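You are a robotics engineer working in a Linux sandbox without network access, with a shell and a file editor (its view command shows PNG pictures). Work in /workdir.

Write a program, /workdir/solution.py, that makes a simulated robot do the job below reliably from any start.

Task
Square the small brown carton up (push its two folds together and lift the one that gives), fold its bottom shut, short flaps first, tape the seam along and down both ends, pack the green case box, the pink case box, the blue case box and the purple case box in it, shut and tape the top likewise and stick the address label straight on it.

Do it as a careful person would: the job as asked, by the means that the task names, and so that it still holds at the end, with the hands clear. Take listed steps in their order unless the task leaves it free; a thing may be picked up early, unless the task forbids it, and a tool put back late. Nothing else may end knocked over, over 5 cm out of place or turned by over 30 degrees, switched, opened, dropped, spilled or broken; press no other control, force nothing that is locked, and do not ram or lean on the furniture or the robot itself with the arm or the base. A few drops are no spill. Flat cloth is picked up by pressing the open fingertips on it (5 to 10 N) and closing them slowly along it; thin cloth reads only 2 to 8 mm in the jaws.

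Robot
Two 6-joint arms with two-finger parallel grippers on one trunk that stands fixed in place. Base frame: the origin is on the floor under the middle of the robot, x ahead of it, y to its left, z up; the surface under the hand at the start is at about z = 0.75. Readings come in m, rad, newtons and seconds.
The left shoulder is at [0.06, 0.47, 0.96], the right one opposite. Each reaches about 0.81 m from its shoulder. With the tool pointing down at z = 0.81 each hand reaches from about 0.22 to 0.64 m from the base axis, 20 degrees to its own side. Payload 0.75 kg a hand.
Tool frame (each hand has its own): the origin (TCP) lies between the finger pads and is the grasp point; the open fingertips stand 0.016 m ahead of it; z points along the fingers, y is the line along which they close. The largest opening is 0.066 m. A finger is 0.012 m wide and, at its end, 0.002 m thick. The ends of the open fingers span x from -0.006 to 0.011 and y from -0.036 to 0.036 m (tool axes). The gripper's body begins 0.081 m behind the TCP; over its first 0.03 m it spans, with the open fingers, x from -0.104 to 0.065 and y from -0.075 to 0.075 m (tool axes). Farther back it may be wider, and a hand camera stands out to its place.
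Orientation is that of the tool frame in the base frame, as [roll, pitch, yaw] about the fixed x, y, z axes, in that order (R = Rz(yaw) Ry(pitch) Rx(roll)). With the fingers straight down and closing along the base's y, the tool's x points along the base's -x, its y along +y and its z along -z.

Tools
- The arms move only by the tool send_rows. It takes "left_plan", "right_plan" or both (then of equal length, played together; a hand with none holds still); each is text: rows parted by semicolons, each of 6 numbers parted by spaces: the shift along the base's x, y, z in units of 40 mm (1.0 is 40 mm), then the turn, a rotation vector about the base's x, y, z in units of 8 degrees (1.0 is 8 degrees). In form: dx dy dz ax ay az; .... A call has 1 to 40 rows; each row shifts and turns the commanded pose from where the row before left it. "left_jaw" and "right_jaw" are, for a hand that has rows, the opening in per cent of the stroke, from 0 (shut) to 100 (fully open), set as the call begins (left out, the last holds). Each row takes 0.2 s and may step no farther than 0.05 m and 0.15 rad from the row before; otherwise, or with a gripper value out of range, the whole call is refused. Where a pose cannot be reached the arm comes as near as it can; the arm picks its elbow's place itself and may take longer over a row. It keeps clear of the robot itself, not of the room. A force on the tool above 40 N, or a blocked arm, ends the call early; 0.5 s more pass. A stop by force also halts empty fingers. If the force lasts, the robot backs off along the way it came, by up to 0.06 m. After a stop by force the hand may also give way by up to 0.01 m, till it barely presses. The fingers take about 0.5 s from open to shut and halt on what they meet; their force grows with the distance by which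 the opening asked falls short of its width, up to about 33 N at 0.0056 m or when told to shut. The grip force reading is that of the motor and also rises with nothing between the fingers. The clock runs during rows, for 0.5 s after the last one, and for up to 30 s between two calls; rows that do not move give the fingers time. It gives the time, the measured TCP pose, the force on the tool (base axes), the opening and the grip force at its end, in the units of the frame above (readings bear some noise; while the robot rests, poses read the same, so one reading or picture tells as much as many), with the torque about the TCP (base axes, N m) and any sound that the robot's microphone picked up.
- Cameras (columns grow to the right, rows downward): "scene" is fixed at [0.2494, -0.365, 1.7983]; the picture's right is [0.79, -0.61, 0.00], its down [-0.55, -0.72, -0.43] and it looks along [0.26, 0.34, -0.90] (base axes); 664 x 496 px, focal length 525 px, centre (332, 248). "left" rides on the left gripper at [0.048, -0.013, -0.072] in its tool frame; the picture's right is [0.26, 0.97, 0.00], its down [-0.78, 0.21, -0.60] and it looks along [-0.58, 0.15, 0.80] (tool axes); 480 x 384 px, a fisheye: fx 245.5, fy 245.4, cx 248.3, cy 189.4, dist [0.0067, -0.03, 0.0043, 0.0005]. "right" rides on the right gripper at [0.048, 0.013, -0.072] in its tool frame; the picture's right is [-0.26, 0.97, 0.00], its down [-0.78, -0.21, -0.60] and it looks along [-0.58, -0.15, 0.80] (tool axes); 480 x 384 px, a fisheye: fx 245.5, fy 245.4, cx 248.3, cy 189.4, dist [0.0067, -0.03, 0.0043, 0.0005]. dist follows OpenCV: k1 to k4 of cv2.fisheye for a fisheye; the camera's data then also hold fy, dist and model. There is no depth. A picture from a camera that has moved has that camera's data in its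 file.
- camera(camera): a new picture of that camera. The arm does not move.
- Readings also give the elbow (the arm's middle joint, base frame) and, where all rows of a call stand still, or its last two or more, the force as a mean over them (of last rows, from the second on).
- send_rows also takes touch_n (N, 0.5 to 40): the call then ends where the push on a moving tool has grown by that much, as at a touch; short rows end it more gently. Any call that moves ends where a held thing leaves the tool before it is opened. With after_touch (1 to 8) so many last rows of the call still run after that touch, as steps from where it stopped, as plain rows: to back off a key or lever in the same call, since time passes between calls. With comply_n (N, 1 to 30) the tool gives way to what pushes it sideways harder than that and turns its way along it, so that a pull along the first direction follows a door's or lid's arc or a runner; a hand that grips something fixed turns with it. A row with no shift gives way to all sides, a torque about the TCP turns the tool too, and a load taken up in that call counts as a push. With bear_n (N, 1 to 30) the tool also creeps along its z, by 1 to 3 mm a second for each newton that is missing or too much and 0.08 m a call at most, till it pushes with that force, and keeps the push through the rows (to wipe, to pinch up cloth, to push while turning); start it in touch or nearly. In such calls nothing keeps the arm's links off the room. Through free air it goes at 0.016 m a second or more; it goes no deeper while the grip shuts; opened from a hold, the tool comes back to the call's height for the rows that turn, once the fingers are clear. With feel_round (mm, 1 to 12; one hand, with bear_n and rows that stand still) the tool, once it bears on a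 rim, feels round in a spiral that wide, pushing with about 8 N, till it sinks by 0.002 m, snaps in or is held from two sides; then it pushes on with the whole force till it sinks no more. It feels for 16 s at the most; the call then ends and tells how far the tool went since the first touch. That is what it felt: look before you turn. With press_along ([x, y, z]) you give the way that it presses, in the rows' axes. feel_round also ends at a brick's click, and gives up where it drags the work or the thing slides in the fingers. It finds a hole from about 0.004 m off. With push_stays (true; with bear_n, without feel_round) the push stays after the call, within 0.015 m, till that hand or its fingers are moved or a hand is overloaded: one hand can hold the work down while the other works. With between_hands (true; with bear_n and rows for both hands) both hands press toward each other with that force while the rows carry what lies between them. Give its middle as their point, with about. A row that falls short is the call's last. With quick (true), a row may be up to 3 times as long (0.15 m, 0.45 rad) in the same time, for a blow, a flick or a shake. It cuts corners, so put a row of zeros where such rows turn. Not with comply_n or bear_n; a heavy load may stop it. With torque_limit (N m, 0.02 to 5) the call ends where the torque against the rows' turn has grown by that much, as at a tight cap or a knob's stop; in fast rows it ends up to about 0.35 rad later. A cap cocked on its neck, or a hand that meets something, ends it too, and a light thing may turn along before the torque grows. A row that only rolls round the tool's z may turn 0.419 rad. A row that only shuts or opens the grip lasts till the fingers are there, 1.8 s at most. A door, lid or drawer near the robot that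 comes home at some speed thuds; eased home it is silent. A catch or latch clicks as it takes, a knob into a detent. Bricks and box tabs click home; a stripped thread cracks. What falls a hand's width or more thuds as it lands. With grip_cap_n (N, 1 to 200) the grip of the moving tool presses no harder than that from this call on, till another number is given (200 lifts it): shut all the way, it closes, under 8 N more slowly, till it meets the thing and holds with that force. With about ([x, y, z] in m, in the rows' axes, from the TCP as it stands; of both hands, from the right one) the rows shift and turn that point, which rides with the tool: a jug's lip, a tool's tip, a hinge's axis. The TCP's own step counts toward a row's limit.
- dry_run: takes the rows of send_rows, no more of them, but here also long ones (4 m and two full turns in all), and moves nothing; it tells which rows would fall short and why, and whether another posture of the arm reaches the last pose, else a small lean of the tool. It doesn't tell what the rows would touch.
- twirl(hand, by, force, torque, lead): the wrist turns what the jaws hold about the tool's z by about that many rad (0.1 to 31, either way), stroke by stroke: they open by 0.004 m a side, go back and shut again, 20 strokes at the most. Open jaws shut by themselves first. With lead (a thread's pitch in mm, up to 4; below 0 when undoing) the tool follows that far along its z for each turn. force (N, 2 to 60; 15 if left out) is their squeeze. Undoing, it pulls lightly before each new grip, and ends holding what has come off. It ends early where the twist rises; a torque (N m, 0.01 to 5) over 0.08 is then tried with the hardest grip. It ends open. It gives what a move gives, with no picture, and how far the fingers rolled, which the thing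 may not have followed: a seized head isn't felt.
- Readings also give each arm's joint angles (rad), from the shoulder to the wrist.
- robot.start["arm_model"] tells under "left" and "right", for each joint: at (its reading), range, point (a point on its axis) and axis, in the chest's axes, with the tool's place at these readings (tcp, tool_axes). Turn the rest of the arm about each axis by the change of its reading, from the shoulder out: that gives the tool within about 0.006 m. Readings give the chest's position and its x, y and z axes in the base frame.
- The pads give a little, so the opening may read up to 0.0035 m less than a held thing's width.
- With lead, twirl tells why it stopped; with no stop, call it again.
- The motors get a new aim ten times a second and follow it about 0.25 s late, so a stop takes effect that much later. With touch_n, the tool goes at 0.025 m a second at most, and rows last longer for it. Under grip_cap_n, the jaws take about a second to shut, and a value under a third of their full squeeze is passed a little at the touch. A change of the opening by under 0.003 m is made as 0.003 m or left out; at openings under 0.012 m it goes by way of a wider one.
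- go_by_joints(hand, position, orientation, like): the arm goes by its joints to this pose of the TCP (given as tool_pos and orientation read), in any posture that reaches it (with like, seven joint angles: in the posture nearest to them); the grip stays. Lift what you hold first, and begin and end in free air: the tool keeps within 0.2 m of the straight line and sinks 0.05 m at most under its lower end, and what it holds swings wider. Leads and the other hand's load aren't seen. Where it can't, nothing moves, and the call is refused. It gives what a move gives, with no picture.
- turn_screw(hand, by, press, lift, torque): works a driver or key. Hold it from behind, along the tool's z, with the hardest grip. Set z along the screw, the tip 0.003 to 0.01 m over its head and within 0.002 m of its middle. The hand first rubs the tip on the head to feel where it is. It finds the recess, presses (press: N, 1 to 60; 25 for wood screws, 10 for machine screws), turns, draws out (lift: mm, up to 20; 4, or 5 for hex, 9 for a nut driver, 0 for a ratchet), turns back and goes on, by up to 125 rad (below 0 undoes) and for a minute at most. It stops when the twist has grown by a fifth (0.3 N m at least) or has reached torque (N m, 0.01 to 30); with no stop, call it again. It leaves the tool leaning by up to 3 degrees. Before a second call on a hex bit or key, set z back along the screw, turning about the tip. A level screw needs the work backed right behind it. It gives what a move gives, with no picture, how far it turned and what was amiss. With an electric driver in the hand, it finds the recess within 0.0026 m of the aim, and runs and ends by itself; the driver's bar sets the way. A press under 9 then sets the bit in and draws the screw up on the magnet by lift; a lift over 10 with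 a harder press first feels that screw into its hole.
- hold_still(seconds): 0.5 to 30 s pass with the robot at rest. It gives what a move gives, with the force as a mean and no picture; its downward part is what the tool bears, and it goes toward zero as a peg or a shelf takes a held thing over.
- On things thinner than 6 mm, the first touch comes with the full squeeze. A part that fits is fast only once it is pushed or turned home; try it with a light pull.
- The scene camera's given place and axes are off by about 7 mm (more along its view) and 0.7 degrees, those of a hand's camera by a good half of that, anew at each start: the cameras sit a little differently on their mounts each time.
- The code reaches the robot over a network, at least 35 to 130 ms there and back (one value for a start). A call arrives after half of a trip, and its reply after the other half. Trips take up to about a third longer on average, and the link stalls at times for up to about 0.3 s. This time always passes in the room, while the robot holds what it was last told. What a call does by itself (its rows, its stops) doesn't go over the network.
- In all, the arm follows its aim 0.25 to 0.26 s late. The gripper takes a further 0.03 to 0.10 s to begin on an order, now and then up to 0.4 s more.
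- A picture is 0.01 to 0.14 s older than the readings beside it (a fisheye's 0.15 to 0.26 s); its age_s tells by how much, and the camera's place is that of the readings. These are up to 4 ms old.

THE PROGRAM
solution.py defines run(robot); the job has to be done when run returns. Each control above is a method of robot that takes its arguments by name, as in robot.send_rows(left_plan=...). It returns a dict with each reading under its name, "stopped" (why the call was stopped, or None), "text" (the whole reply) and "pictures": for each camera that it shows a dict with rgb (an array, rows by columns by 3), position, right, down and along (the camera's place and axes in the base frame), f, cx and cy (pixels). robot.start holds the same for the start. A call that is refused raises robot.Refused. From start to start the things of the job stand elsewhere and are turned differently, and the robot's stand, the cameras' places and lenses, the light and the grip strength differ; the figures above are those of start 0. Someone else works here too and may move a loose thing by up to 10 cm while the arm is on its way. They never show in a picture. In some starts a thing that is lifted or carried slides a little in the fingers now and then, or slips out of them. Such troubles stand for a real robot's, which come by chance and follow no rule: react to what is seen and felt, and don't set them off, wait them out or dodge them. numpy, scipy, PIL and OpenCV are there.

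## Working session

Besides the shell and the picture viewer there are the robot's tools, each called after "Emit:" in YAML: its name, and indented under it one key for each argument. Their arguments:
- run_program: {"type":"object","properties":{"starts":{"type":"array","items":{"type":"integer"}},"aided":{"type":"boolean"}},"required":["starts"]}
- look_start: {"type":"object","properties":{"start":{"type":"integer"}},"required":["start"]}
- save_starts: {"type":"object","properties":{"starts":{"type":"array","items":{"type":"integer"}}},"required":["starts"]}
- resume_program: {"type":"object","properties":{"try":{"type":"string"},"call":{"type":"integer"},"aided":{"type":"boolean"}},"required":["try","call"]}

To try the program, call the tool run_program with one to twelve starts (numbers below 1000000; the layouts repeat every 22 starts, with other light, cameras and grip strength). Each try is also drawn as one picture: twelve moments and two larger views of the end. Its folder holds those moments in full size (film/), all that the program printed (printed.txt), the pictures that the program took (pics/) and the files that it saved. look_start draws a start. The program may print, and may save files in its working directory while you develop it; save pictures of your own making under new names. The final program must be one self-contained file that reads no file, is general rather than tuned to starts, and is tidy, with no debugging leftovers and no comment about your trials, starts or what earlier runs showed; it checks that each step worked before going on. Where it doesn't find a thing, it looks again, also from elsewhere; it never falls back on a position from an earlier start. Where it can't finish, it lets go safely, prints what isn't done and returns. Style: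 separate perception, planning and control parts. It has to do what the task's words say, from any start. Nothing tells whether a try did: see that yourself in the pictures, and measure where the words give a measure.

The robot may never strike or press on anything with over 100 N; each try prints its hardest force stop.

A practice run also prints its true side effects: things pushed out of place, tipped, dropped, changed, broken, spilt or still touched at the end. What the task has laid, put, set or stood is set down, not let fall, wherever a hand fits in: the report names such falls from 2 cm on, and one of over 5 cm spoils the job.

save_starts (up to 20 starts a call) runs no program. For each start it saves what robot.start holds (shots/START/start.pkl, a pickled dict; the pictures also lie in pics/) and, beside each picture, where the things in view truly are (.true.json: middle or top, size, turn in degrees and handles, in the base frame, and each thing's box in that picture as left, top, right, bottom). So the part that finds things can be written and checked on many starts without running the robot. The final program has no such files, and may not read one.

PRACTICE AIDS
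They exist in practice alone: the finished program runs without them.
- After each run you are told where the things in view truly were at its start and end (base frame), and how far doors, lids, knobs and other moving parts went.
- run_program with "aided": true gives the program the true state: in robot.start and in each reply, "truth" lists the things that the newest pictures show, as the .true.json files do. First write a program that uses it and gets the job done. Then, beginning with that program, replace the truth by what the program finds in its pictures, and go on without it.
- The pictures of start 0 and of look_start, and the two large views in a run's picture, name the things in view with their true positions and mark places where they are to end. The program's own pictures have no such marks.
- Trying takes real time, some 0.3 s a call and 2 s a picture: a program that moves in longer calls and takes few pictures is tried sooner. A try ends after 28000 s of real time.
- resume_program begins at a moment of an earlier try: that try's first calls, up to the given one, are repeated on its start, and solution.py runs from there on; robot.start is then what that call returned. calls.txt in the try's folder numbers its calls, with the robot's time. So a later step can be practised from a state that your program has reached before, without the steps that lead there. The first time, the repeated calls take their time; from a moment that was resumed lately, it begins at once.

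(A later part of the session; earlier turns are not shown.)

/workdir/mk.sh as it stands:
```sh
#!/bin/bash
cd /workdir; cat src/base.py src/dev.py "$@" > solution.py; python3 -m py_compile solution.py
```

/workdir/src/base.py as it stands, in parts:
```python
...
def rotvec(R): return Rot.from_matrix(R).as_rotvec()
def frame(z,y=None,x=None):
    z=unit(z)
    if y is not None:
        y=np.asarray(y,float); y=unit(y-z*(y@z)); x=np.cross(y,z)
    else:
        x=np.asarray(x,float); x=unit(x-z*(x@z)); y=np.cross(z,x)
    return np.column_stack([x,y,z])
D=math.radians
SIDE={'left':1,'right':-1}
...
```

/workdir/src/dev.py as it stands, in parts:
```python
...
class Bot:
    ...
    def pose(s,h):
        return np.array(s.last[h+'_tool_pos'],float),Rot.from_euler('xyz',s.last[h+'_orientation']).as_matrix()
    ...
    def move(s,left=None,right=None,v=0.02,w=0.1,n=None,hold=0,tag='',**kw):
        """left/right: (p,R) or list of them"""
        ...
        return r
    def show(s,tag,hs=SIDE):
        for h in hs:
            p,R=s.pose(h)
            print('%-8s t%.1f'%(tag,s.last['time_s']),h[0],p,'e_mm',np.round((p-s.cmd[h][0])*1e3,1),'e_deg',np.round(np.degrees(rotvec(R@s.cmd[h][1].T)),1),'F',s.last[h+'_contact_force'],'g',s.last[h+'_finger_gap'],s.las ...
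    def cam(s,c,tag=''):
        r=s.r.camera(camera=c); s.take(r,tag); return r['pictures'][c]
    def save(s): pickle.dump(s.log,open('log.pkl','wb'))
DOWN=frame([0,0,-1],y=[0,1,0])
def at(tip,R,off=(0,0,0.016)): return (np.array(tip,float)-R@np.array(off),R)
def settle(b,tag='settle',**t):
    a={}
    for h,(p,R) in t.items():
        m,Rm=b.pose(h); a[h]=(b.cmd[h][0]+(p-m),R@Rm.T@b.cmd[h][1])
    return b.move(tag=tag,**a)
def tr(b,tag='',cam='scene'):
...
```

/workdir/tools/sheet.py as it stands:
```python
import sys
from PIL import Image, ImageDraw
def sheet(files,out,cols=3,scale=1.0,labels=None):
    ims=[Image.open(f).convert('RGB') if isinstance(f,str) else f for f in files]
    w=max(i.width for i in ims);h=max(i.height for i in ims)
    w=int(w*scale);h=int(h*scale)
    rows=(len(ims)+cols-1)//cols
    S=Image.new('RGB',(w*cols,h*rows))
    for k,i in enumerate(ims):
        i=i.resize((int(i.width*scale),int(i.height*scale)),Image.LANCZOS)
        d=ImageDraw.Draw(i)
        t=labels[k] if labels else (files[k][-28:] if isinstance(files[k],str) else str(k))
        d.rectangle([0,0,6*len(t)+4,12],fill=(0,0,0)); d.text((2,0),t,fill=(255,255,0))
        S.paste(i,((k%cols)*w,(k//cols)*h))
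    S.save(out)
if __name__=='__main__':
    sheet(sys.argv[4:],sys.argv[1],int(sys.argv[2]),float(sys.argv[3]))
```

Emit:
run_program:
  starts: [1]
  aided: true

```text
start 1: the program ran to its end; ended at 26 s after 33 calls; force stops 1, the hardest at 42 N; side effects: order carton right is still touched; order carton back is still touched; order carton left is still touched; picture: runs/004_start1/film.png
truly, at the start (base frame, m): green case box middle [0.346, 0.102, 0.769], turned -41.0 degrees; small brown carton inside top [0.435, -0.085, 0.838], turned -90.0 degrees; pink case box middle [0.376, 0.24, 0.769], turned 170.0 degrees; blue case box middle [0.487, 0.139, 0.769], turned 90.0 degrees; purple case box middle [0.692, -0.273, 0.769], turned -83.0 degrees; address label middle [0.625, 0.16, 0.825], turned -90.0 degrees; small brown carton back bottom flap middle [0.386, -0.255, 0.762], turned to 0.0 degrees (shut 90.0, open 0.0); small brown carton front bottom flap middle [0.386, -0.085, 0.752], turned to 0.0 degrees (shut 90.0, open 0.0); small brown carton back wall middle [0.48, -0.255, 0.762], turned to 178.0 degrees (shut 90.0, open 0.0); small brown carton left bottom flap middle [0.39, -0.05, 0.759], turned to 0.0 degrees (shut 90.0, open 0.0); small brown carton left wall middle [0.48, -0.05, 0.759], turned to 2.0 degrees (shut 90.0, open 0.0); small brown carton back top flap middle [0.574, -0.255, 0.762], turned to 0.0 degrees (shut 90.0, open 0.0); small brown carton front top flap middle [0.574, -0.085, 0.752], turned to 0.0 degrees (shut 90.0, open 0.0); small brown carton left top flap middle [0.57, -0.05, 0.759], turned to 0.0 degrees (shut 90.0, open 0.0); red tape gun middle [0.499, -0.503, 0.779], turned 5.0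 degrees; label feeder middle [0.651, 0.16, 0.787], turned -90.0 degrees
truly, at the end (base frame, m): small brown carton middle [0.496, -0.042, 0.79], turned -89.0 degrees; green case box middle [0.346, 0.119, 0.769], turned -32.0 degrees; small brown carton inside top [0.451, -0.015, 0.872], turned -89.0 degrees; pink case box middle [0.376, 0.24, 0.769], turned 170.0 degrees; blue case box middle [0.491, 0.135, 0.769], turned 91.0 degrees; purple case box middle [0.692, -0.273, 0.769], turned -83.0 degrees; address label middle [0.625, 0.16, 0.825], turned -90.0 degrees; small brown carton left wall middle [0.496, -0.006, 0.785], turned to 2.0 degrees (shut 90.0, open 0.0); small brown carton right wall middle [0.498, -0.235, 0.858], turned to 2.0 degrees (shut 90.0, open 0.0); small brown carton left top flap middle [0.586, -0.005, 0.785], turned to 0.0 degrees (shut 90.0, open 0.0); small brown carton back wall middle [0.498, -0.2, 0.853], turned to 178.0 degrees (shut 90.0, open 0.0); small brown carton left bottom flap middle [0.406, -0.007, 0.785], turned to 0.0 degrees (shut 90.0, open 0.0); small brown carton right bottom flap middle [0.408, -0.236, 0.858], turned to -0.0 degrees (shut 90.0, open 0.0); small brown carton right top flap middle [0.588, -0.234, 0.858], turned to -0.0 degrees (shut 90.0, open 0.0); small brown carton front top flap middle [0.59, -0.041, 0.79], turned to -0.0 degrees (shut 90.0, open 0.0); small brown carton back bottom flap middle [0.404, -0.201, 0.853], turned to 0.0 degrees (shut 90.0, open 0.0)
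truly, parts that move: small brown carton back bottom flap turns from 90 (shut) to 0 (open) degrees: 0 at the start, 0 to 0 on the way, 0 at the end; small brown carton front bottom flap turns from 90 (shut) to 0 (open) degrees: 0 at the start, 0 to 0 on the way, 0 at the end; small brown carton back wall turns from 90 (shut) to 0 (open) degrees: 178 at the start, 178 to 178 on the way, 178 at the end; small brown carton left bottom flap turns from 90 (shut) to 0 (open) degrees: 0 at the start, 0 to 0 on the way, 0 at the end; small brown carton left wall turns from 90 (shut) to 0 (open) degrees: 2 at the start, 2 to 2 on the way, 2 at the end; small brown carton back top flap turns from 90 (shut) to 0 (open) degrees: 0 at the start, 0 to 0 on the way, 0 at the end; small brown carton front top flap turns from 90 (shut) to 0 (open) degrees: 0 at the start, 0 to 0 on the way, -0 at the end; small brown carton left top flap turns from 90 (shut) to 0 (open) degrees: 0 at the start, 0 to 0 on the way, 0 at the end
0.7677] e_mm [0. 0. 0.] e_deg [0. 0. 0.] F [1.9, -2.5, 4.1] g 0.0 24.5
in       t15.3 r [ 0.4784 -0.3658  0.7777] e_mm [0. 0. 0.] e_deg [0. 0. 0.] F [-0.5, -0.2, 4.7] g 0.0655 0.0
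in       t16.3 l [0.4809 0.0378 0.7693] e_mm [0.4 4.1 1.6] e_deg [ 0.1 -0.2 -0.1] F [-8.0, 6.2, 2.0] g 0.0 24.7
in       t16.3 r [ 0.4785 -0.3655  0.7779] e_mm [ 0.1 -5.7  0.2] e_deg [ 0.   0.1 -0.4] F [-6.0, -6.1, 7.7] g 0.0659 0.1
  TRUTH  C [0.48, -0.085, 0.752] y-90 t0; bato 0; bawa 178; gun [0.499, -0.503, 0.779] y5 t0; in [0.435, -0.085, 0.838] y-90; lebo 0; leto 0; lewa 2; ribo 0; rito 0; riwa 2
th8      t17.8 r [ 0.4735 -0.3441  0.7816] e_mm [ -6.5  -2.8 -12.9] e_deg [-0.3  1.5 -0.1] F [-2.0, -1.0, -5.9] g 0.0659 0.0
  TRUTH  C [0.48, -0.077, 0.752] y-90 t0; babo 0; bato 0; bawa 178; in [0.436, -0.076, 0.838] y-90; lebo 0; leto 0; lewa 2; ribo 0; rito 0; riwa 2
th15     t19.0 r [ 0.4758 -0.3424  0.8003] e_mm [ -4.2  -5.2 -14.6] e_deg [-0.5  1.4 -0.2] F [-2.1, -4.1, -6.2] g 0.0659 0.1
  TRUTH  C [0.481, -0.076, 0.756] y-90 t2; babo 0; bato 0; bawa 178; in [0.436, -0.073, 0.843] y-90; lebo 0; leto 0; lewa 2; ribo 0; rito 0; riwa 2
th25     t20.4 r [ 0.4775 -0.3366  0.8286] e_mm [ -2.5  -9.6 -14.1] e_deg [-0.8  1.2 -0.3] F [-2.7, -5.8, -5.6] g 0.0659 0.5
  TRUTH  C [0.482, -0.072, 0.764] y-90 t6; babo 0; bato 0; bawa 178; in [0.438, -0.063, 0.851] y-90; lebo 0; leto 0; lewa 2; ribo 0; rito 0; riwa 2
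th35     t21.9 r [ 0.4807 -0.3284  0.8533] e_mm [  0.7 -16.2 -15.1] e_deg [-1.3  1.  -0.6] F [-3.2, -10.0, -4.0] g 0.0659 0.3
  TRUTH  C [0.484, -0.067, 0.772] y-90 t10; babo 0; bawa 178; frto 0; in [0.44, -0.053, 0.857] y-90; lebo 0; leto 0; lewa 2; ribo 0; rito 0; riwa 2
th45     t23.3 r [ 0.4852 -0.3185  0.8757] e_mm [  5.2 -25.3 -15.4] e_deg [-2.   0.6 -1. ] F [-3.3, -16.0, -2.1] g 0.0659 0.2
  TRUTH  C [0.487, -0.062, 0.778] y-90 t13; babo 0; bawa 178; frto 0; in [0.443, -0.043, 0.863] y-90; lebo 0; leto 0; lewa 2; ribo 0; rito 0; riwa 2
th55     t24.8 r [ 0.4901 -0.3053  0.8975] e_mm [ 10.1 -34.8 -12.6] e_deg [-2.8  0.2 -1.5] F [-3.0, -21.7, 0.0] g 0.0662 0.1
  TRUTH  C [0.491, -0.053, 0.785] y-90 t16; babo 0; bawa 178; frto 0; in [0.447, -0.029, 0.868] y-90; lebo 0; leto 0; lewa 2; ribo 0; rito 0; riwa 2
th65     t26.2 r [ 0.4966 -0.2893  0.9139] e_mm [ 16.6 -44.5 -11. ] e_deg [-3.1 -0.2 -2.6] F [-3.8, -26.5, 1.1] g 0.0662 0.1
  TRUTH  C [0.496, -0.042, 0.79] y-89 t18; babo 0; bawa 178; frto 0; in [0.451, -0.015, 0.872] y-89; lebo 0; leto 0; lewa 2; ribo 0; rito 0; riwa 2
```

```bash
cd /workdir; head -c 3800 runs/004_start1/printed.txt; ls runs/004_start1/pics/*png; f=(runs/004_start1/pics/*png); python3 tools/sheet.py view/a.png 3 1 ${f[3]} ${f[4]} ${f[6]} ${f[7]} ${f[-3]} ${f[-2]} ${f[-1]}
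```

```text
above    t4.2 l [0.4738 0.0692 0.871 ] e_mm [-3.8  5.1 -2. ] e_deg [ 0.4  1.6 -0.7] F [-9.8, 6.1, -0.5] g 0.0 25.2
above    t4.2 r [ 0.4754 -0.3694  0.8924] e_mm [-4.6  1.5  3.5] e_deg [ 0.3  0.2 -0.2] F [-11.6, 0.0, -0.5] g 0.0659 0.0
low      t6.5 l [0.4766 0.0636 0.7913] e_mm [-1.   4.5  3.3] e_deg [-0.   1.4 -0.7] F [0.7, 0.9, 3.2] g 0.0 24.0
low      t6.5 r [ 0.4793 -0.367   0.8131] e_mm [-0.7 -1.1  9.2] e_deg [ 0.6 -0.5 -0.4] F [3.1, -0.5, 4.0] g 0.0659 0.1
settle   t7.3 l [0.4776 0.0589 0.7887] e_mm [-1.1  4.3  4.1] e_deg [-0.2  1.5 -0.8] F [0.1, 0.3, 2.8] g 0.0 25.0
settle   t7.3 r [ 0.4752 -0.3655  0.8005] e_mm [-5.5 -0.6  5.9] e_deg [ 0.9  0.2 -0.3] F [-7.6, -0.2, 3.1] g 0.0659 0.0
down     t8.4 l [0.4771 0.0573 0.7823] e_mm [-1.6  2.7  4.7] e_deg [-0.3  1.3 -0.9] F [2.9, -2.4, 2.6] g 0.0 25.2
down     t8.4 r [ 0.4747 -0.3659  0.7928] e_mm [-6.  -1.   5.2] e_deg [ 0.7  0.6 -0.3] F [-7.5, -1.5, 2.1] g 0.0659 0.0
down     t9.4 l [0.4766 0.0568 0.7772] e_mm [-2.1  2.2  6.6] e_deg [-0.5  1.3 -0.7] F [1.0, -0.6, 3.8] g 0.0 25.0
down     t9.4 r [ 0.4749 -0.3658  0.7858] e_mm [-5.8 -0.9  5.2] e_deg [ 0.7  0.6 -0.2] F [-8.3, -1.0, 2.7] g 0.0659 0.1
down     t10.3 l [0.4766 0.0551 0.7757] e_mm [-2.1  0.5 12.1] e_deg [-1.   1.1 -0.5] F [-2.4, 1.2, 9.0] g 0.0 25.0
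down     t10.3 r [ 0.4753 -0.3659  0.7788] e_mm [-5.4 -1.   5.2] e_deg [ 0.7  0.5 -0.1] F [-7.9, 0.1, 3.4] g 0.0659 0.1
down     t11.3 l [0.4772 0.0531 0.7744] e_mm [-1.5 -1.5 17.8] e_deg [-1.5  1.  -0.2] F [-3.3, 2.3, 14.2] g 0.0 25.4
down     t11.3 r [ 0.4766 -0.3659  0.7776] e_mm [-4.1 -1.  11. ] e_deg [ 0.8  0.3 -0.4] F [-11.0, -4.2, 15.5] g 0.0659 0.1
down     t12.3 l [0.4768 0.0505 0.7722] e_mm [-1.9 -4.1 22.6] e_deg [-1.9  0.8 -0.2] F [-4.2, 1.3, 16.8] g 0.0 24.5
down     t12.3 r [ 0.4775 -0.366   0.7771] e_mm [-3.2 -1.1 17.5] e_deg [ 1.1  0.3 -1. ] F [-15.1, -5.7, 25.7] g 0.0652 0.0
  TRUTH  C [0.48, -0.085, 0.752] y-90 t0; babo 0; bawa 178; gun [0.499, -0.503, 0.779] y5 t0; in [0.435, -0.085, 0.838] y-90; lebo 0; leto 0; lewa 2; ribo 0; rito 0; riwa 2
in       t13.3 l [0.4761 0.0466 0.768 ] e_mm [-2.6 -2.  18.4] e_deg [-1.6  0.8 -0.4] F [-9.7, 7.2, 15.0] g 0.0 25.1
in       t13.3 r [ 0.478  -0.3659  0.777 ] e_mm [-2.7 -7.  17.4] e_deg [ 1.   0.4 -1.6] F [-15.0, -9.3, 27.3] g 0.0655 0.1
in       t14.3 l [0.4788 0.0418 0.7676] e_mm [ 0.1 -0.8 18. ] e_deg [-1.4  0.7 -0.2] F [-11.9, 9.0, 17.3] g 0.0 25.3
in       t14.3 r [ 0.4788 -0.3658  0.7771] e_mm [ -1.9 -12.9  17.5] e_deg [ 0.9  0.6 -2.4] F [-15.6, -14.5, 30.3] g 0.0659 0.1
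  STOP stopped in row 2 (right hand): the force on the tool passed its limit at 42 N (the readings are from after the stop); the commanded pose is now the measured one
in       t15.3 l [0.4805 0.0397 0.7677] e_mm [0. 0. 0.] e_deg [0. 0. 0.] F [1.9, -2.5, 4.1] g 0.0 24.5
in       t15.3 r [ 0.4784 -0.3658  0.7777] e_mm [0. 0. 0.] e_deg [0. 0. 0.] F [-0.5, -0.2, 4.7] g 0.0655 0.0
in       t16.3 l [0.4809 0.0378 0.7693] e_mm [0.4 4.1 1.6] e_deg [ 0.1 -0.2 -0.1] F [-8.0, 6.2, 2.0] g 0.0 24.7
in       t16.3 r [ 0.4785 -0.3655  0.7779] e_mm [ 0.1 -5.7  0.2] e_deg [ 0.   0.1 -0.4] F [-6.0, -6.1, 7.7] g 0.0659 0.1
  TRUTH  C [0.48, -0.085, 0.752] y-90 t0; bato 0; bawa 178; gun [0.499, -0.503, 0.779] y5 t0; in [0.435, -0.085, 0.838] y-90; lebo 0; leto 0; lewa 2; ribo 0; rito 0; riwa 2
th8      t17.8 r [ 0.4735 -0.3441  0.7816] e_mm [ -6.5  -2.8 -12.9] e_deg [-0.3  1.5 -0.1] F [-2.0, -1.0, -5.9] g 0.0659 0.0
  TRUTH  C [0.48, -0.077, 0.752] y-90 t0; babo 0; bato 0; bawa 178; in [0.436, -0.076, 0.838] y-90; lebo 0; leto 0; lewa 2; ribo 0; rito 0; riwa 2
th15     t19.0 r [ 0.4758 -0.3424  0.8003] e_mm [ -4.2  -5.2 -14.6] e_deg [-0.5  1.4 -0.2] F [-2.1, -4.1, -6.2] g 0.0659 0.1
  TRUTH  C [0.481, -0.076, 0.756] y-90 t2; babo 0; bato 0; bawa 178; in [0.436,runs/004_start1/pics/000_left.png
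runs/004_start1/pics/000_right.png
runs/004_start1/pics/000_scene.png
runs/004_start1/pics/005_left.png
runs/004_start1/pics/006_right.png
runs/004_start1/pics/013_scene.png
runs/004_start1/pics/018_scene.png
runs/004_start1/pics/019_right.png
runs/004_start1/pics/021_scene.png
runs/004_start1/pics/023_scene.png
runs/004_start1/pics/025_scene.png
runs/004_start1/pics/027_scene.png
runs/004_start1/pics/029_scene.png
runs/004_start1/pics/031_scene.png
runs/004_start1/pics/033_scene.png
runs/004_start1/pics/034_left.png
runs/004_start1/pics/035_right.png
```

View /workdir/view/a.png

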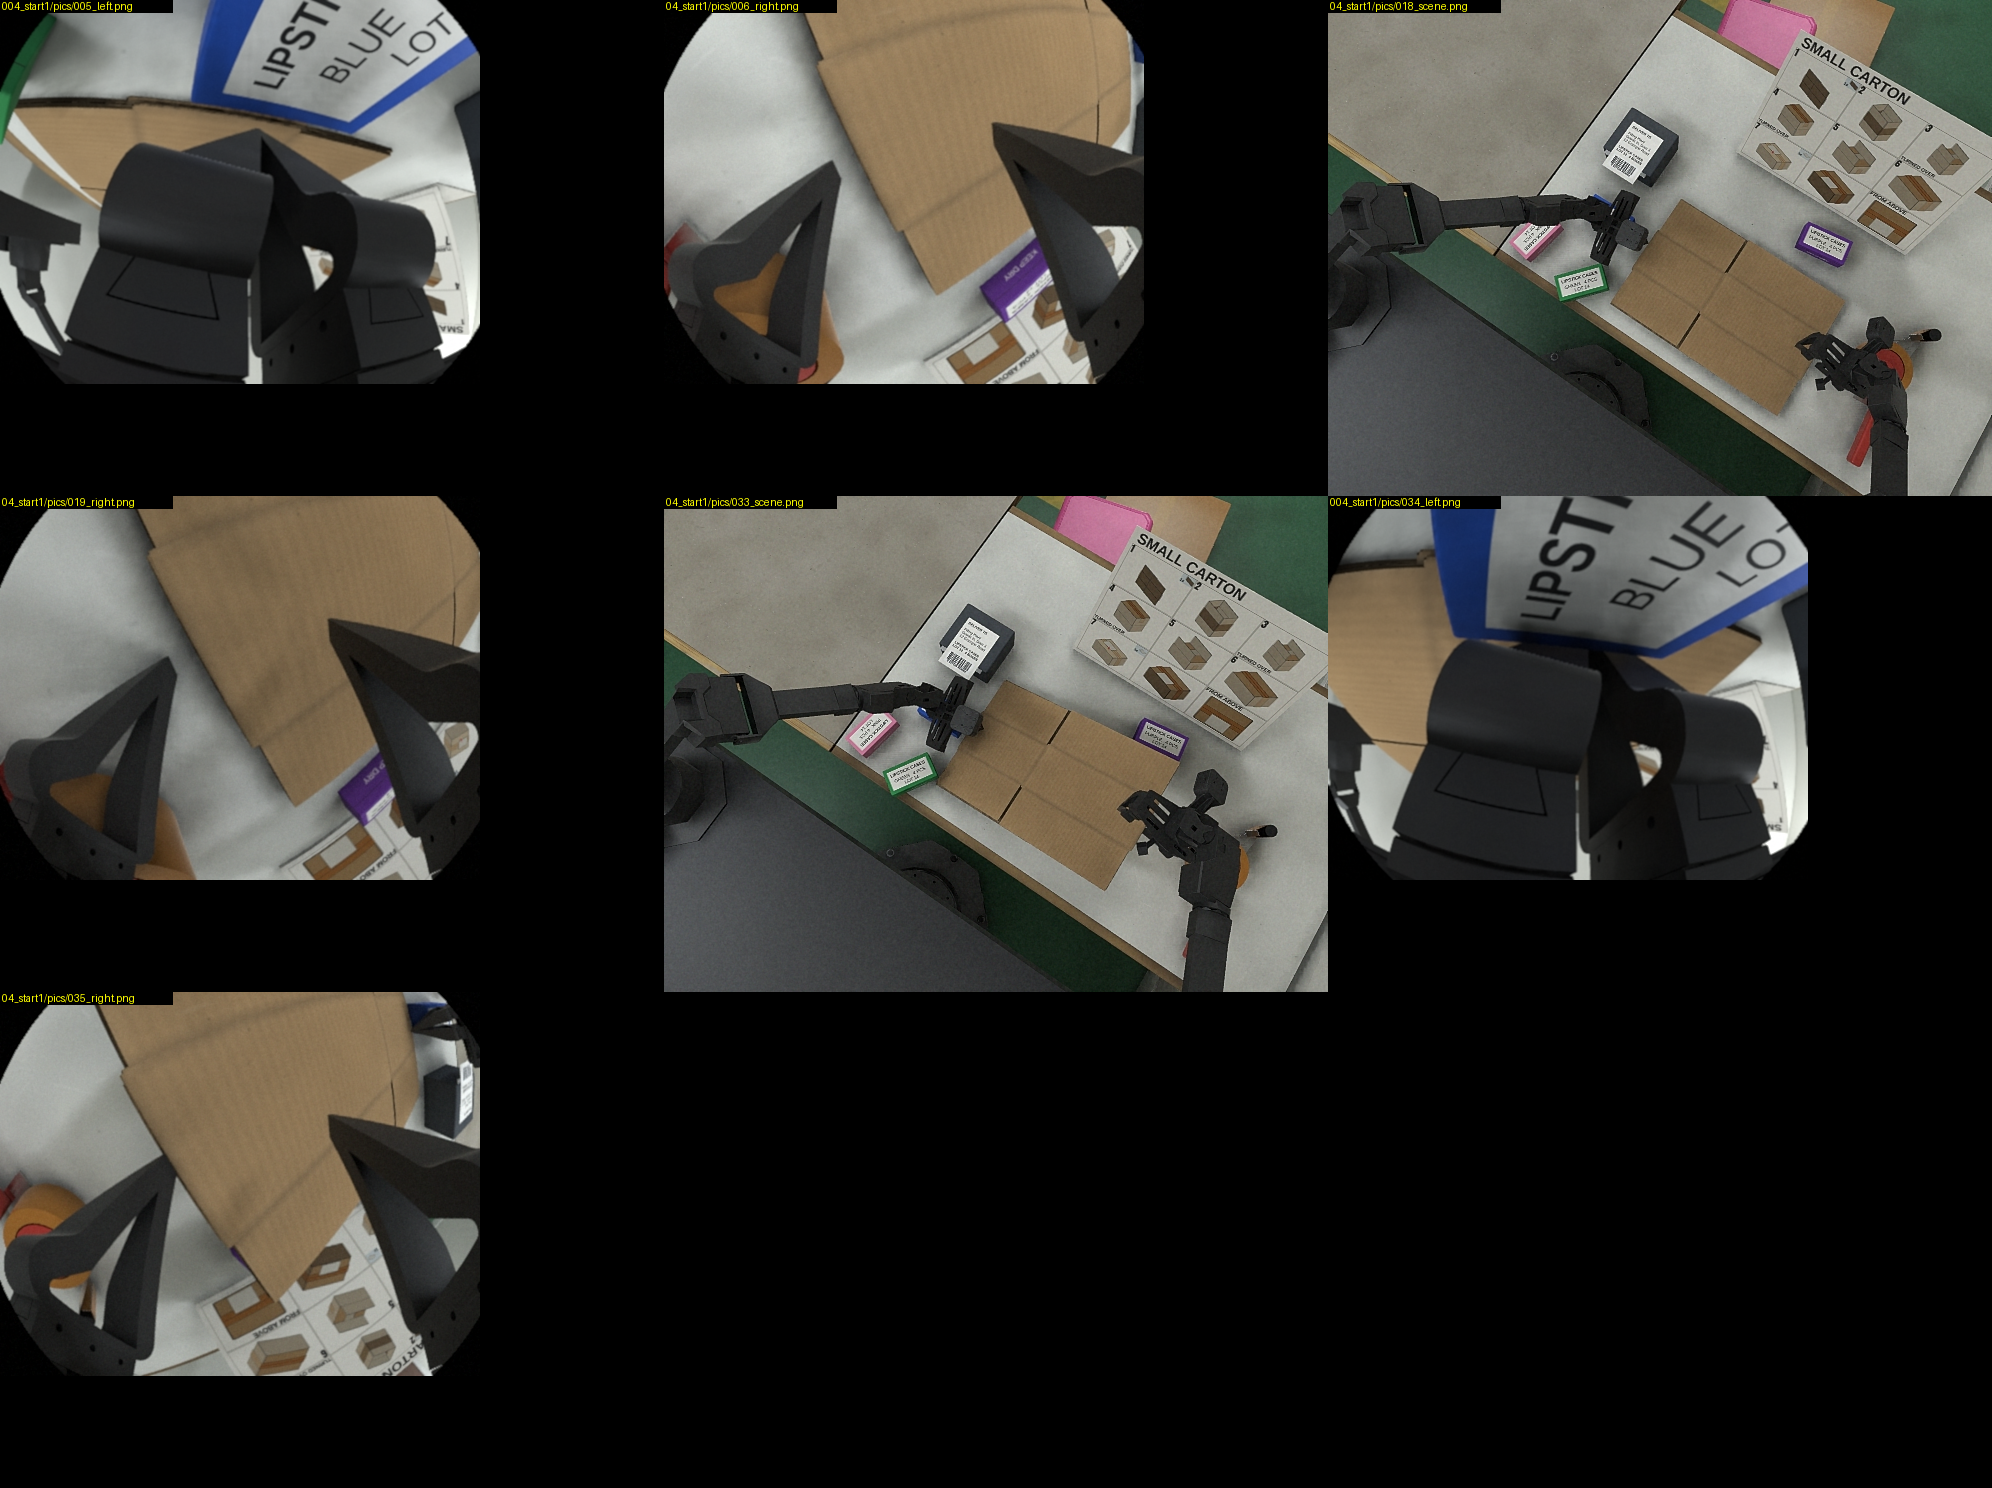

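```bash
cd /workdir; python3 - <<'EOF'
import re
s=open('src/dev.py').read()
a=s.index("    def show(s"); b=s.index("    def cam(s")
s=s[:a]+'''    def show(s,tag,hs=SIDE):
        if tag.startswith('_'): return
        o='%-6s #%d t%.0f'%(tag,len(s.log)-1,s.last['time_s'])
        I=lambda v:' '.join('%d'%round(x) for x in v)
        for h in hs:
            p,R=s.pose(h)
            o+=' | %s %s e(%s) r(%s) F(%s) g%.1f'%(h[0].upper(),I(p*1e3),I((p-s.cmd[h][0])*1e3),I(np.degrees(rotvec(R@s.cmd[h][1].T))),I(s.last[h+'_contact_force']),s.last[h+'_finger_gap']*1e3)
        print(o,s.last.get('sound',''))
'''+s[b:]
s+='''
def shift(b,tag='',left=None,right=None,**kw):
    a={h:(b.cmd[h][0]+np.array(d,float)/1e3,None) for h,d in (('left',left),('right',right)) if d is not None}
    return b.move(tag=tag,**a,**kw)
'''
open('src/dev.py','w').write(s)
EOF
cat > exp/e2.py <<'EOF'
def run(robot):
    b=Bot(robot)
    x=0.48; yl=0.035; yr=-0.375
    for ll,lr in [(15,-5),(15,10)]:
        RL=frame([0.15,-math.sin(D(ll)),-math.cos(D(ll))],x=[0,1,0])
        RR=frame([0,math.sin(D(lr)),-math.cos(D(lr))],x=[0,-1,0])
        b.move(left=at([x,yl+0.02,0.84],RL),right=at([x,yr-0.02,0.84],RR),left_jaw=0,right_jaw=0,tag='_above')
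        tl=at([x,yl+0.018,0.775],RL); trr=at([x,yr-0.018,0.775],RR)
        b.move(left=tl,right=trr,v=0.01,tag='_low'); settle(b,left=tl,right=trr)
        shift(b,'down',[0,0,-26],[0,0,-26],n=5)
        for i in range(5):
            shift(b,'in',[0,-14,0],[0,14,0],n=4)
            if i>1: tr(b)
        b.cam('left');b.cam('right')
        for i in range(2):
            shift(b,'up',[0,0,0],[0,0,15],n=4); tr(b)
        shift(b,'_up',[0,0,0],[0,0,-30],n=4)
        shift(b,'_out',[0,70,0],[0,-70,0],n=8)
        tr(b)
    b.save()
EOF
./mk.sh exp/e2.py
```

```text
(no output)
```

Emit:
run_program:
  starts: [1]
  aided: true

```text
start 1: the program ran to its end; ended at 42 s after 42 calls; force stops 2, the hardest at 40 N; side effects: order gun is still touched; picture: runs/005_start1/film.png
truly, at the start (base frame, m): green case box middle [0.346, 0.102, 0.769], turned -41.0 degrees; small brown carton inside top [0.435, -0.085, 0.838], turned -90.0 degrees; pink case box middle [0.376, 0.24, 0.769], turned 170.0 degrees; blue case box middle [0.487, 0.139, 0.769], turned 90.0 degrees; purple case box middle [0.692, -0.273, 0.769], turned -83.0 degrees; address label middle [0.625, 0.16, 0.825], turned -90.0 degrees; small brown carton back bottom flap middle [0.386, -0.255, 0.762], turned to 0.0 degrees (shut 90.0, open 0.0); small brown carton front bottom flap middle [0.386, -0.085, 0.752], turned to 0.0 degrees (shut 90.0, open 0.0); small brown carton back wall middle [0.48, -0.255, 0.762], turned to 178.0 degrees (shut 90.0, open 0.0); small brown carton left bottom flap middle [0.39, -0.05, 0.759], turned to 0.0 degrees (shut 90.0, open 0.0); small brown carton left wall middle [0.48, -0.05, 0.759], turned to 2.0 degrees (shut 90.0, open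 0.0); small brown carton back top flap middle [0.574, -0.255, 0.762], turned to 0.0 degrees (shut 90.0, open 0.0); small brown carton front top flap middle [0.574, -0.085, 0.752], turned to 0.0 degrees (shut 90.0, open 0.0); small brown carton left top flap middle [0.57, -0.05, 0.759], turned to 0.0 degrees (shut 90.0, open 0.0); red tape gun middle [0.499, -0.503, 0.779], turned 5.0 degrees; label feeder middle [0.651, 0.16, 0.787], turned -90.0 degrees
truly, at the end (base frame, m): small brown carton middle [0.51, -0.09, 0.752], turned -93.0 degrees; green case box middle [0.346, 0.102, 0.769], turned -41.0 degrees; small brown carton inside top [0.465, -0.088, 0.838], turned -93.0 degrees; pink case box middle [0.376, 0.24, 0.769], turned 170.0 degrees; blue case box middle [0.485, 0.149, 0.769], turned 92.0 degrees; purple case box middle [0.692, -0.273, 0.769], turned -83.0 degrees; address label middle [0.625, 0.16, 0.825], turned -90.0 degrees; red tape gun middle [0.501, -0.513, 0.779], turned 6.0 degrees; small brown carton left wall middle [0.511, -0.055, 0.759], turned to 2.0 degrees (shut 90.0, open 0.0); small brown carton left bottom flap middle [0.422, -0.05, 0.759], turned to 0.0 degrees (shut 90.0, open 0.0); small brown carton right bottom flap middle [0.409, -0.29, 0.755], turned to -0.0 degrees (shut 90.0, open 0.0); small brown carton back wall middle [0.501, -0.26, 0.762], turned to 178.0 degrees (shut 90.0, open 0.0); small brown carton front bottom flap middle [0.416, -0.085, 0.752], turned to 0.0 degrees (shut 90.0, open 0.0); small brown carton left top flap middle [0.601, -0.06, 0.759], turned to 0.0 degrees (shut 90.0, open 0.0); small brown carton back bottom flap middle [0.407, -0.255, 0.762], turned to 0.0 degrees (shut 90.0, open 0.0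); small brown carton back top flap middle [0.594, -0.265, 0.762], turned to 0.0 degrees (shut 90.0, open 0.0)
truly, parts that move: small brown carton back bottom flap turns from 90 (shut) to 0 (open) degrees: 0 at the start, 0 to 0 on the way, 0 at the end; small brown carton front bottom flap turns from 90 (shut) to 0 (open) degrees: 0 at the start, 0 to 0 on the way, 0 at the end; small brown carton back wall turns from 90 (shut) to 0 (open) degrees: 178 at the start, 173.3 to 178 on the way, 178 at the end; small brown carton left bottom flap turns from 90 (shut) to 0 (open) degrees: 0 at the start, 0 to 0 on the way, 0 at the end; small brown carton left wall turns from 90 (shut) to 0 (open) degrees: 2 at the start, 2 to 6.8 on the way, 2 at the end; small brown carton back top flap turns from 90 (shut) to 0 (open) degrees: 0 at the start, 0 to 0 on the way, 0 at the end; small brown carton front top flap turns from 90 (shut) to 0 (open) degrees: 0 at the start, 0 to 0 on the way, 0 at the end; small brown carton left top flap turns from 90 (shut) to 0 (open) degrees: 0 at the start, 0 to 0 on the way, 0 at the end
o 0; riwa 2
  TRUTH  C [0.496, -0.087, 0.752] y-92 t0; bawa 178; frbo 0; gun [0.499, -0.503, 0.779] y5 t0; in [0.452, -0.086, 0.838] y-92; lebo 0; leto 0; lewa 2; ribo 0; rito 0; riwa 2
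settle #24 t27 | L 477 56 790 e(1 -3 12) r(-1 0 0) F(3 -3 3) g0.0 | R 480 -396 792 e(6 0 9) r(0 -1 0) F(3 -1 3) g0.0 
down   #25 t28 | L 476 57 764 e(0 -2 11) r(-1 0 0) F(2 -3 4) g0.0 | R 479 -397 767 e(5 -1 10) r(0 -1 0) F(-1 -1 9) g0.0 
in     #26 t30 | L 479 48 763 e(3 3 11) r(0 0 1) F(-12 14 6) g0.0 | R 480 -396 766 e(6 -14 10) r(0 -1 -1) F(-2 -11 16) g0.0 
in     #27 t31 | L 480 35 764 e(4 4 11) r(0 0 1) F(-14 20 10) g0.4 | R 480 -388 766 e(6 -20 10) r(0 -1 -2) F(-7 -17 12) g0.0 
  STOP stopped in row 4 (left hand): the force on the tool passed its limit at 40 N (the readings are from after the stop); the commanded pose is now the measured one
in     #28 t33 | L 486 36 763 e(0 0 0) r(0 0 0) F(1 1 4) g0.4 | R 482 -388 766 e(0 0 0) r(0 0 0) F(-2 -1 4) g0.0 
  TRUTH  C [0.501, -0.092, 0.752] y-92 t0; bawa 178; frbo 0; gun [0.499, -0.503, 0.779] y5 t0; in [0.457, -0.09, 0.838] y-92; lebo 0; leto 0; lewa 2; ribo 0; rito 0; riwa 2
in     #30 t34 | L 495 35 764 e(9 14 1) r(1 0 1) F(-14 23 4) g0.0 | R 482 -388 767 e(0 -14 0) r(-1 0 -1) F(-8 -11 3) g0.0 
  TRUTH  C [0.508, -0.093, 0.752] y-93 t0; bawa 178; frbo 0; gun [0.499, -0.503, 0.779] y5 t0; in [0.463, -0.09, 0.839] y-93; lebo 0; leto 0; lewa 2; ribo 0; rito 0; riwa 2
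in     #32 t36 | L 505 34 764 e(19 26 1) r(2 -1 2) F(-16 32 6) g0.0 | R 484 -389 767 e(2 -29 1) r(-1 0 -2) F(-11 -21 2) g0.0 
  TRUTH  C [0.515, -0.095, 0.752] y-95 t0; bawa 177; frbo 0; gun [0.499, -0.503, 0.779] y5 t0; in [0.471, -0.092, 0.838] y-95; lebo 0; leto 0; lewa 2; ribo 0; rito 0; riwa 2
up     #36 t37 | L 506 33 764 e(19 26 1) r(2 0 2) F(-14 31 5) g0.0 | R 480 -389 769 e(-2 -29 -13) r(-2 2 -2) F(-4 -20 -5) g0.0 
  TRUTH  C [0.514, -0.095, 0.752] y-95 t0; bawa 177; frbo 0; gun [0.499, -0.503, 0.779] y5 t0; in [0.47, -0.091, 0.838] y-95; lebo 0; leto 0; lewa 2; ribo 0; rito 0; riwa 2
up     #38 t38 | L 506 33 764 e(19 26 1) r(2 0 2) F(-13 29 4) g0.0 | R 480 -388 781 e(-3 -28 -16) r(-2 2 -1) F(-4 -18 -6) g0.0 
  TRUTH  C [0.514, -0.095, 0.752] y-95 t0; bawa 173; frbo 0; gun [0.499, -0.503, 0.779] y5 t0; in [0.47, -0.091, 0.838] y-95; lebo 0; leto 0; lewa 6; ribo 0; rito 0; riwa 6
  TRUTH  C [0.51, -0.09, 0.752] y-93 t0; bawa 178; frbo 0; gun [0.501, -0.512, 0.779] y6 t0; in [0.465, -0.088, 0.838] y-93; lebo 0; leto 0; lewa 2; ribo 0; rito 0; riwa 2
```

```bash
cd /workdir; grep -v '^$' runs/005_start1/printed.txt | cut -c1-170 | head -16; sed -n '36,42p' runs/005_start1/calls.txt; python3 - <<'EOF'
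import pickle
L=pickle.load(open('/workdir/runs/005_start1/log.pkl','rb'))
print(L[39][2])
EOF
cat > exp/e3.py <<'EOF'
def resume(b,run,n):
    L=pickle.load(open('/workdir/runs/%s/log.pkl'%run,'rb')); b.cmd=dict(L[n][2])
def run(robot):
    b=Bot(robot); resume(b,'005_start1',39)
    for d in [(0,0,20),(0,0,20),(0,0,20),(0,6,20),(0,12,18),(0,15,15),(0,18,12)]:
        shift(b,'up',[0,0,0],d,n=4); tr(b)
    b.cam('left');b.cam('right')
    shift(b,'out',[0,0,0],[0,-50,0],n=8); tr(b)
    robot.hold_still(seconds=5); tr(b)
    b.save()
EOF
./mk.sh exp/e3.py
```

```text
settle #3 t7 | L 477 58 788 e(-1 4 1) r(0 2 0) F(2 -2 3) g0.0 | R 480 -393 790 e(-1 1 7) r(1 1 0) F(3 1 4) g0.0 
down   #4 t8 | L 476 58 764 e(-2 4 3) r(0 2 0) F(-2 3 4) g0.0 | R 481 -393 766 e(0 1 9) r(1 1 0) F(-2 0 10) g0.0 
in     #5 t10 | L 479 50 764 e(1 10 3) r(0 1 0) F(-10 12 5) g0.0 | R 480 -392 766 e(-1 -12 9) r(0 1 -1) F(-6 -9 11) g0.0 
in     #6 t11 | L 481 38 764 e(3 12 3) r(1 1 0) F(-14 21 10) g0.0 | R 480 -384 766 e(-1 -18 9) r(0 1 -1) F(-12 -15 11) g0.0 
  STOP stopped in row 4 (left hand): the force on the tool passed its limit at 40 N (the readings are from after the stop); the commanded pose is now the measured one
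in     #7 t13 | L 496 39 764 e(0 0 0) r(0 0 0) F(3 -3 0) g0.0 | R 481 -384 766 e(0 0 0) r(0 0 0) F(-3 1 4) g0.0 
  TRUTH  babo 0; bato 0; bawa 178; frbo 0; frto 0; gun [0.499, -0.503, 0.779] y5 t0; in [0.445, -0.087, 0.839] y-92; lebo 0; leto 0; lewa 2
in     #9 t14 | L 500 37 764 e(5 12 0) r(1 0 1) F(-14 23 3) g0.0 | R 480 -384 767 e(-1 -15 1) r(-1 0 -1) F(-10 -12 0) g0.0 
  TRUTH  babo 0; bato 0; bawa 178; frbo 0; frto 0; gun [0.499, -0.503, 0.779] y5 t0; in [0.449, -0.088, 0.839] y-93; lebo 0; leto 0; lewa 2
in     #11 t16 | L 512 35 764 e(16 25 0) r(2 0 2) F(-15 32 6) g0.0 | R 482 -385 767 e(2 -29 0) r(-2 0 -1) F(-10 -23 2) g0.0 
  TRUTH  babo 0; bato 0; bawa 178; frbo 0; frto 0; gun [0.499, -0.503, 0.779] y5 t0; in [0.457, -0.088, 0.839] y-94; lebo 0; leto 0; lewa 2
up     #15 t17 | L 512 35 764 e(17 25 0) r(2 0 2) F(-13 31 5) g0.0 | R 479 -384 770 e(-2 -29 -12) r(-2 2 -2) F(-5 -18 -4) g0.0 
  TRUTH  C [0.501, -0.091, 0.753] y-95 t0; bato 0; bawa 178; gun [0.499, -0.503, 0.779] y5 t0; in [0.457, -0.087, 0.839] y-95; lebo 0; leto 0; lewa 2; ribo 0; rito 0; riw
up     #17 t19 | L 512 35 764 e(17 24 0) r(2 0 2) F(-12 28 4) g0.0 | R 478 -384 781 e(-3 -29 -16) r(-3 2 -2) F(-1 -18 -6) g0.0 
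  TRUTH  C [0.501, -0.091, 0.756] y-95 t2; bato 0; bawa 178; gun [0.499, -0.503, 0.779] y5 t0; in [0.457, -0.085, 0.842] y-95; lebo 0; leto 0; lewa 2; ribo 0; rito 0; riw
  TRUTH  C [0.496, -0.087, 0.752] y-92 t0; bawa 178; frbo 0; gun [0.499, -0.503, 0.779] y5 t0; in [0.452, -0.086, 0.838] y-92; lebo 0; leto 0; lewa 2; ribo 0; rito 0; riw
36 37.1 s send_rows
37 37.2 s camera
38 38.5 s send_rows
39 38.6 s camera
40 40.0 s send_rows
41 42.1 s send_rows
42 42.2 s camera
{'left': (array([0.4865, 0.0077, 0.7634]), array([[ 0.02217313,  0.98848222,  0.14970387],
       [ 0.97249395,  0.0134036 , -0.23254215],
       [-0.23187035,  0.1507423 , -0.96099578]])), 'right': (array([ 0.4823, -0.36  ,  0.7965]), array([[-0.0357674 , -0.9992864 ,  0.01214031],
       [-0.98751789,  0.03720557,  0.15304954],
       [-0.15339201, -0.00651459, -0.98814394]]))}
```

Emit:
resume_program:
  try: "005_start1"
  call: 39
  aided: true

```text
start 1: the program ran to its end; ended at 57 s after 20 calls; force stops 2, the hardest at 40 N; side effects: order carton left is still touched; order carton right is still touched; picture: runs/006_start1/film.png
truly, at the start (base frame, m): green case box middle [0.346, 0.102, 0.769], turned -41.0 degrees; small brown carton inside top [0.435, -0.085, 0.838], turned -90.0 degrees; pink case box middle [0.376, 0.24, 0.769], turned 170.0 degrees; blue case box middle [0.487, 0.139, 0.769], turned 90.0 degrees; purple case box middle [0.692, -0.273, 0.769], turned -83.0 degrees; address label middle [0.625, 0.16, 0.825], turned -90.0 degrees; small brown carton back bottom flap middle [0.386, -0.255, 0.762], turned to 0.0 degrees (shut 90.0, open 0.0); small brown carton front bottom flap middle [0.386, -0.085, 0.752], turned to 0.0 degrees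 (shut 90.0, open 0.0); small brown carton back wall middle [0.48, -0.255, 0.762], turned to 178.0 degrees (shut 90.0, open 0.0); small brown carton left bottom flap middle [0.39, -0.05, 0.759], turned to 0.0 degrees (shut 90.0, open 0.0); small brown carton left wall middle [0.48, -0.05, 0.759], turned to 2.0 degrees (shut 90.0, open 0.0); small brown carton back top flap middle [0.574, -0.255, 0.762], turned to 0.0 degrees (shut 90.0, open 0.0); small brown carton front top flap middle [0.574, -0.085, 0.752], turned to 0.0 degrees (shut 90.0, open 0.0); small brown carton left top flap middle [0.57, -0.05, 0.759], turned to 0.0 degrees (shut 90.0, open 0.0); red tape gun middle [0.499, -0.503, 0.779], turned 5.0 degrees; label feeder middle [0.651, 0.16, 0.787], turned -90.0 degrees
truly, at the end (base frame, m): small brown carton middle [0.502, -0.12, 0.764], turned -93.0 degrees; green case box middle [0.346, 0.102, 0.769], turned -41.0 degrees; small brown carton inside top [0.458, -0.109, 0.851], turned -93.0 degrees; pink case box middle [0.376, 0.24, 0.769], turned 170.0 degrees; blue case box middle [0.485, 0.149, 0.769], turned 92.0 degrees; purple case box middle [0.692, -0.273, 0.769], turned -83.0 degrees; address label middle [0.625, 0.16, 0.825], turned -90.0 degrees; small brown carton left wall middle [0.505, -0.055, 0.819], turned to 42.9 degrees (shut 90.0, open 0.0); small brown carton right wall middle [0.495, -0.296, 0.841], turned to 42.9 degrees (shut 90.0, open 0.0); small brown carton left bottom flap middle [0.415, -0.051, 0.819], turned to 0.0 degrees (shut 90.0, open 0.0); small brown carton right bottom flap middle [0.405, -0.292, 0.841], turned to -0.0 degrees (shut 90.0, open 0.0); small brown carton back wall middle [0.498, -0.231, 0.895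], turned to 137.1 degrees (shut 90.0, open 0.0); small brown carton left top flap middle [0.595, -0.059, 0.819], turned to 0.0 degrees (shut 90.0, open 0.0); small brown carton right top flap middle [0.584, -0.3, 0.84], turned to -0.0 degrees (shut 90.0, open 0.0); small brown carton front bottom flap middle [0.408, -0.115, 0.764], turned to 0.0 degrees (shut 90.0, open 0.0); small brown carton back bottom flap middle [0.404, -0.227, 0.896], turned to 0.0 degrees (shut 90.0, open 0.0)
truly, parts that move: small brown carton back bottom flap turns from 90 (shut) to 0 (open) degrees: 0 at the start, 0 to 0 on the way, 0 at the end; small brown carton front bottom flap turns from 90 (shut) to 0 (open) degrees: 0 at the start, 0 to 0 on the way, 0 at the end; small brown carton back wall turns from 90 (shut) to 0 (open) degrees: 178 at the start, 117.5 to 178 on the way, 137.1 at the end; small brown carton left bottom flap turns from 90 (shut) to 0 (open) degrees: 0 at the start, 0 to 0 on the way, 0 at the end; small brown carton left wall turns from 90 (shut) to 0 (open) degrees: 2 at the start, 2 to 62.5 on the way, 42.9 at the end; small brown carton back top flap turns from 90 (shut) to 0 (open) degrees: 0 at the start, 0 to 0 on the way, 0 at the end; small brown carton front top flap turns from 90 (shut) to 0 (open) degrees: 0 at the start, 0 to 0 on the way, 0 at the end; small brown carton left top flap turns from 90 (shut) to 0 (open) degrees: 0 at the start, 0 to 0 on the way, 0 at the end
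up     #1 t40 | L 506 34 764 e(20 26 1) r(1 0 2) F(-11 27 5) g0.0 | R 480 -384 802 e(-2 -24 -14) r(-2 2 -1) F(-3 -17 -3) g0.0 
  TRUTH  babo 0; bato 0; bawa 165; frbo 0; frto 0; gun [0.499, -0.503, 0.779] y5 t0; in [0.47, -0.091, 0.838] y-95; lebo 0; leto 0; lewa 14
up     #3 t41 | L 506 33 764 e(20 25 1) r(1 0 2) F(-9 24 3) g0.0 | R 481 -378 825 e(-1 -18 -12) r(-1 1 -1) F(-4 -13 -3) g0.0 
  TRUTH  babo 0; bato 0; bawa 157; frbo 0; frto 0; gun [0.499, -0.503, 0.779] y5 t0; in [0.47, -0.092, 0.838] y-95; lebo 0; leto 0; lewa 22
up     #5 t43 | L 503 29 764 e(17 22 0) r(1 0 1) F(-8 19 4) g0.0 | R 482 -373 845 e(-1 -13 -12) r(-1 1 -1) F(-2 -8 -4) g0.0 
  TRUTH  babo 0; bato 0; bawa 150; frbo 0; frto 0; gun [0.499, -0.503, 0.779] y5 t0; in [0.467, -0.097, 0.839] y-95; lebo 0; leto 0; lewa 30
up     #7 t44 | L 499 25 764 e(13 17 0) r(1 0 1) F(-7 17 3) g0.0 | R 482 -365 865 e(0 -11 -11) r(-1 1 -1) F(-3 -8 -3) g0.0 
  TRUTH  babo 0; bato 0; bawa 141; frbo 0; frto 0; gun [0.499, -0.503, 0.779] y5 t0; in [0.464, -0.102, 0.839] y-95; lebo 0; leto 0; lewa 38; ribo 0
up     #9 t46 | L 496 21 764 e(10 14 0) r(1 0 1) F(-7 14 2) g0.0 | R 484 -352 884 e(2 -10 -11) r(-1 1 -1) F(-2 -7 -3) g0.0 
  TRUTH  babo 0; bato 0; bawa 133; frbo 0; frto 0; in [0.463, -0.106, 0.839] y-94; lebo 0; leto 0; lewa 46; ribo 0; rito 0
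up     #11 t47 | L 495 20 764 e(8 12 0) r(1 0 1) F(-6 13 1) g0.0 | R 484 -336 900 e(2 -9 -10) r(-1 1 -1) F(-2 -5 -2) g0.0 
  TRUTH  babo 0; bato 0; bawa 125; frbo 0; frto 0; gun [0.499, -0.503, 0.779] y5 t0; lebo 0; leto 0; lewa 54; ribo 0; rito 0
up     #13 t49 | L 494 18 764 e(7 10 1) r(1 0 1) F(-5 11 2) g0.0 | R 485 -319 912 e(3 -10 -9) r(-1 1 -1) F(-4 -8 -4) g0.0 
  TRUTH  babo 0; bato 0; bawa 117; frbo 0; frto 0; lebo 0; leto 0; lewa 62; ribo 0; rito 0
out    #17 t51 | L 488 11 764 e(1 4 1) r(0 0 0) F(-5 8 1) g0.0 | R 486 -357 913 e(4 2 -9) r(-1 1 0) F(13 2 -1) g0.0 
  TRUTH  C [0.502, -0.119, 0.764] y-92 t6; babo 0; bawa 137; frbo 0; in [0.459, -0.108, 0.85] y-92; lebo 0; leto 0; lewa 42; ribo 0; rito 0; riwa 42
  TRUTH  C [0.502, -0.12, 0.764] y-93 t6; babo 0; bawa 137; frbo 0; in [0.458, -0.109, 0.851] y-93; lebo 0; leto 0; lewa 42; ribo 0; rito 0; riwa 42
```

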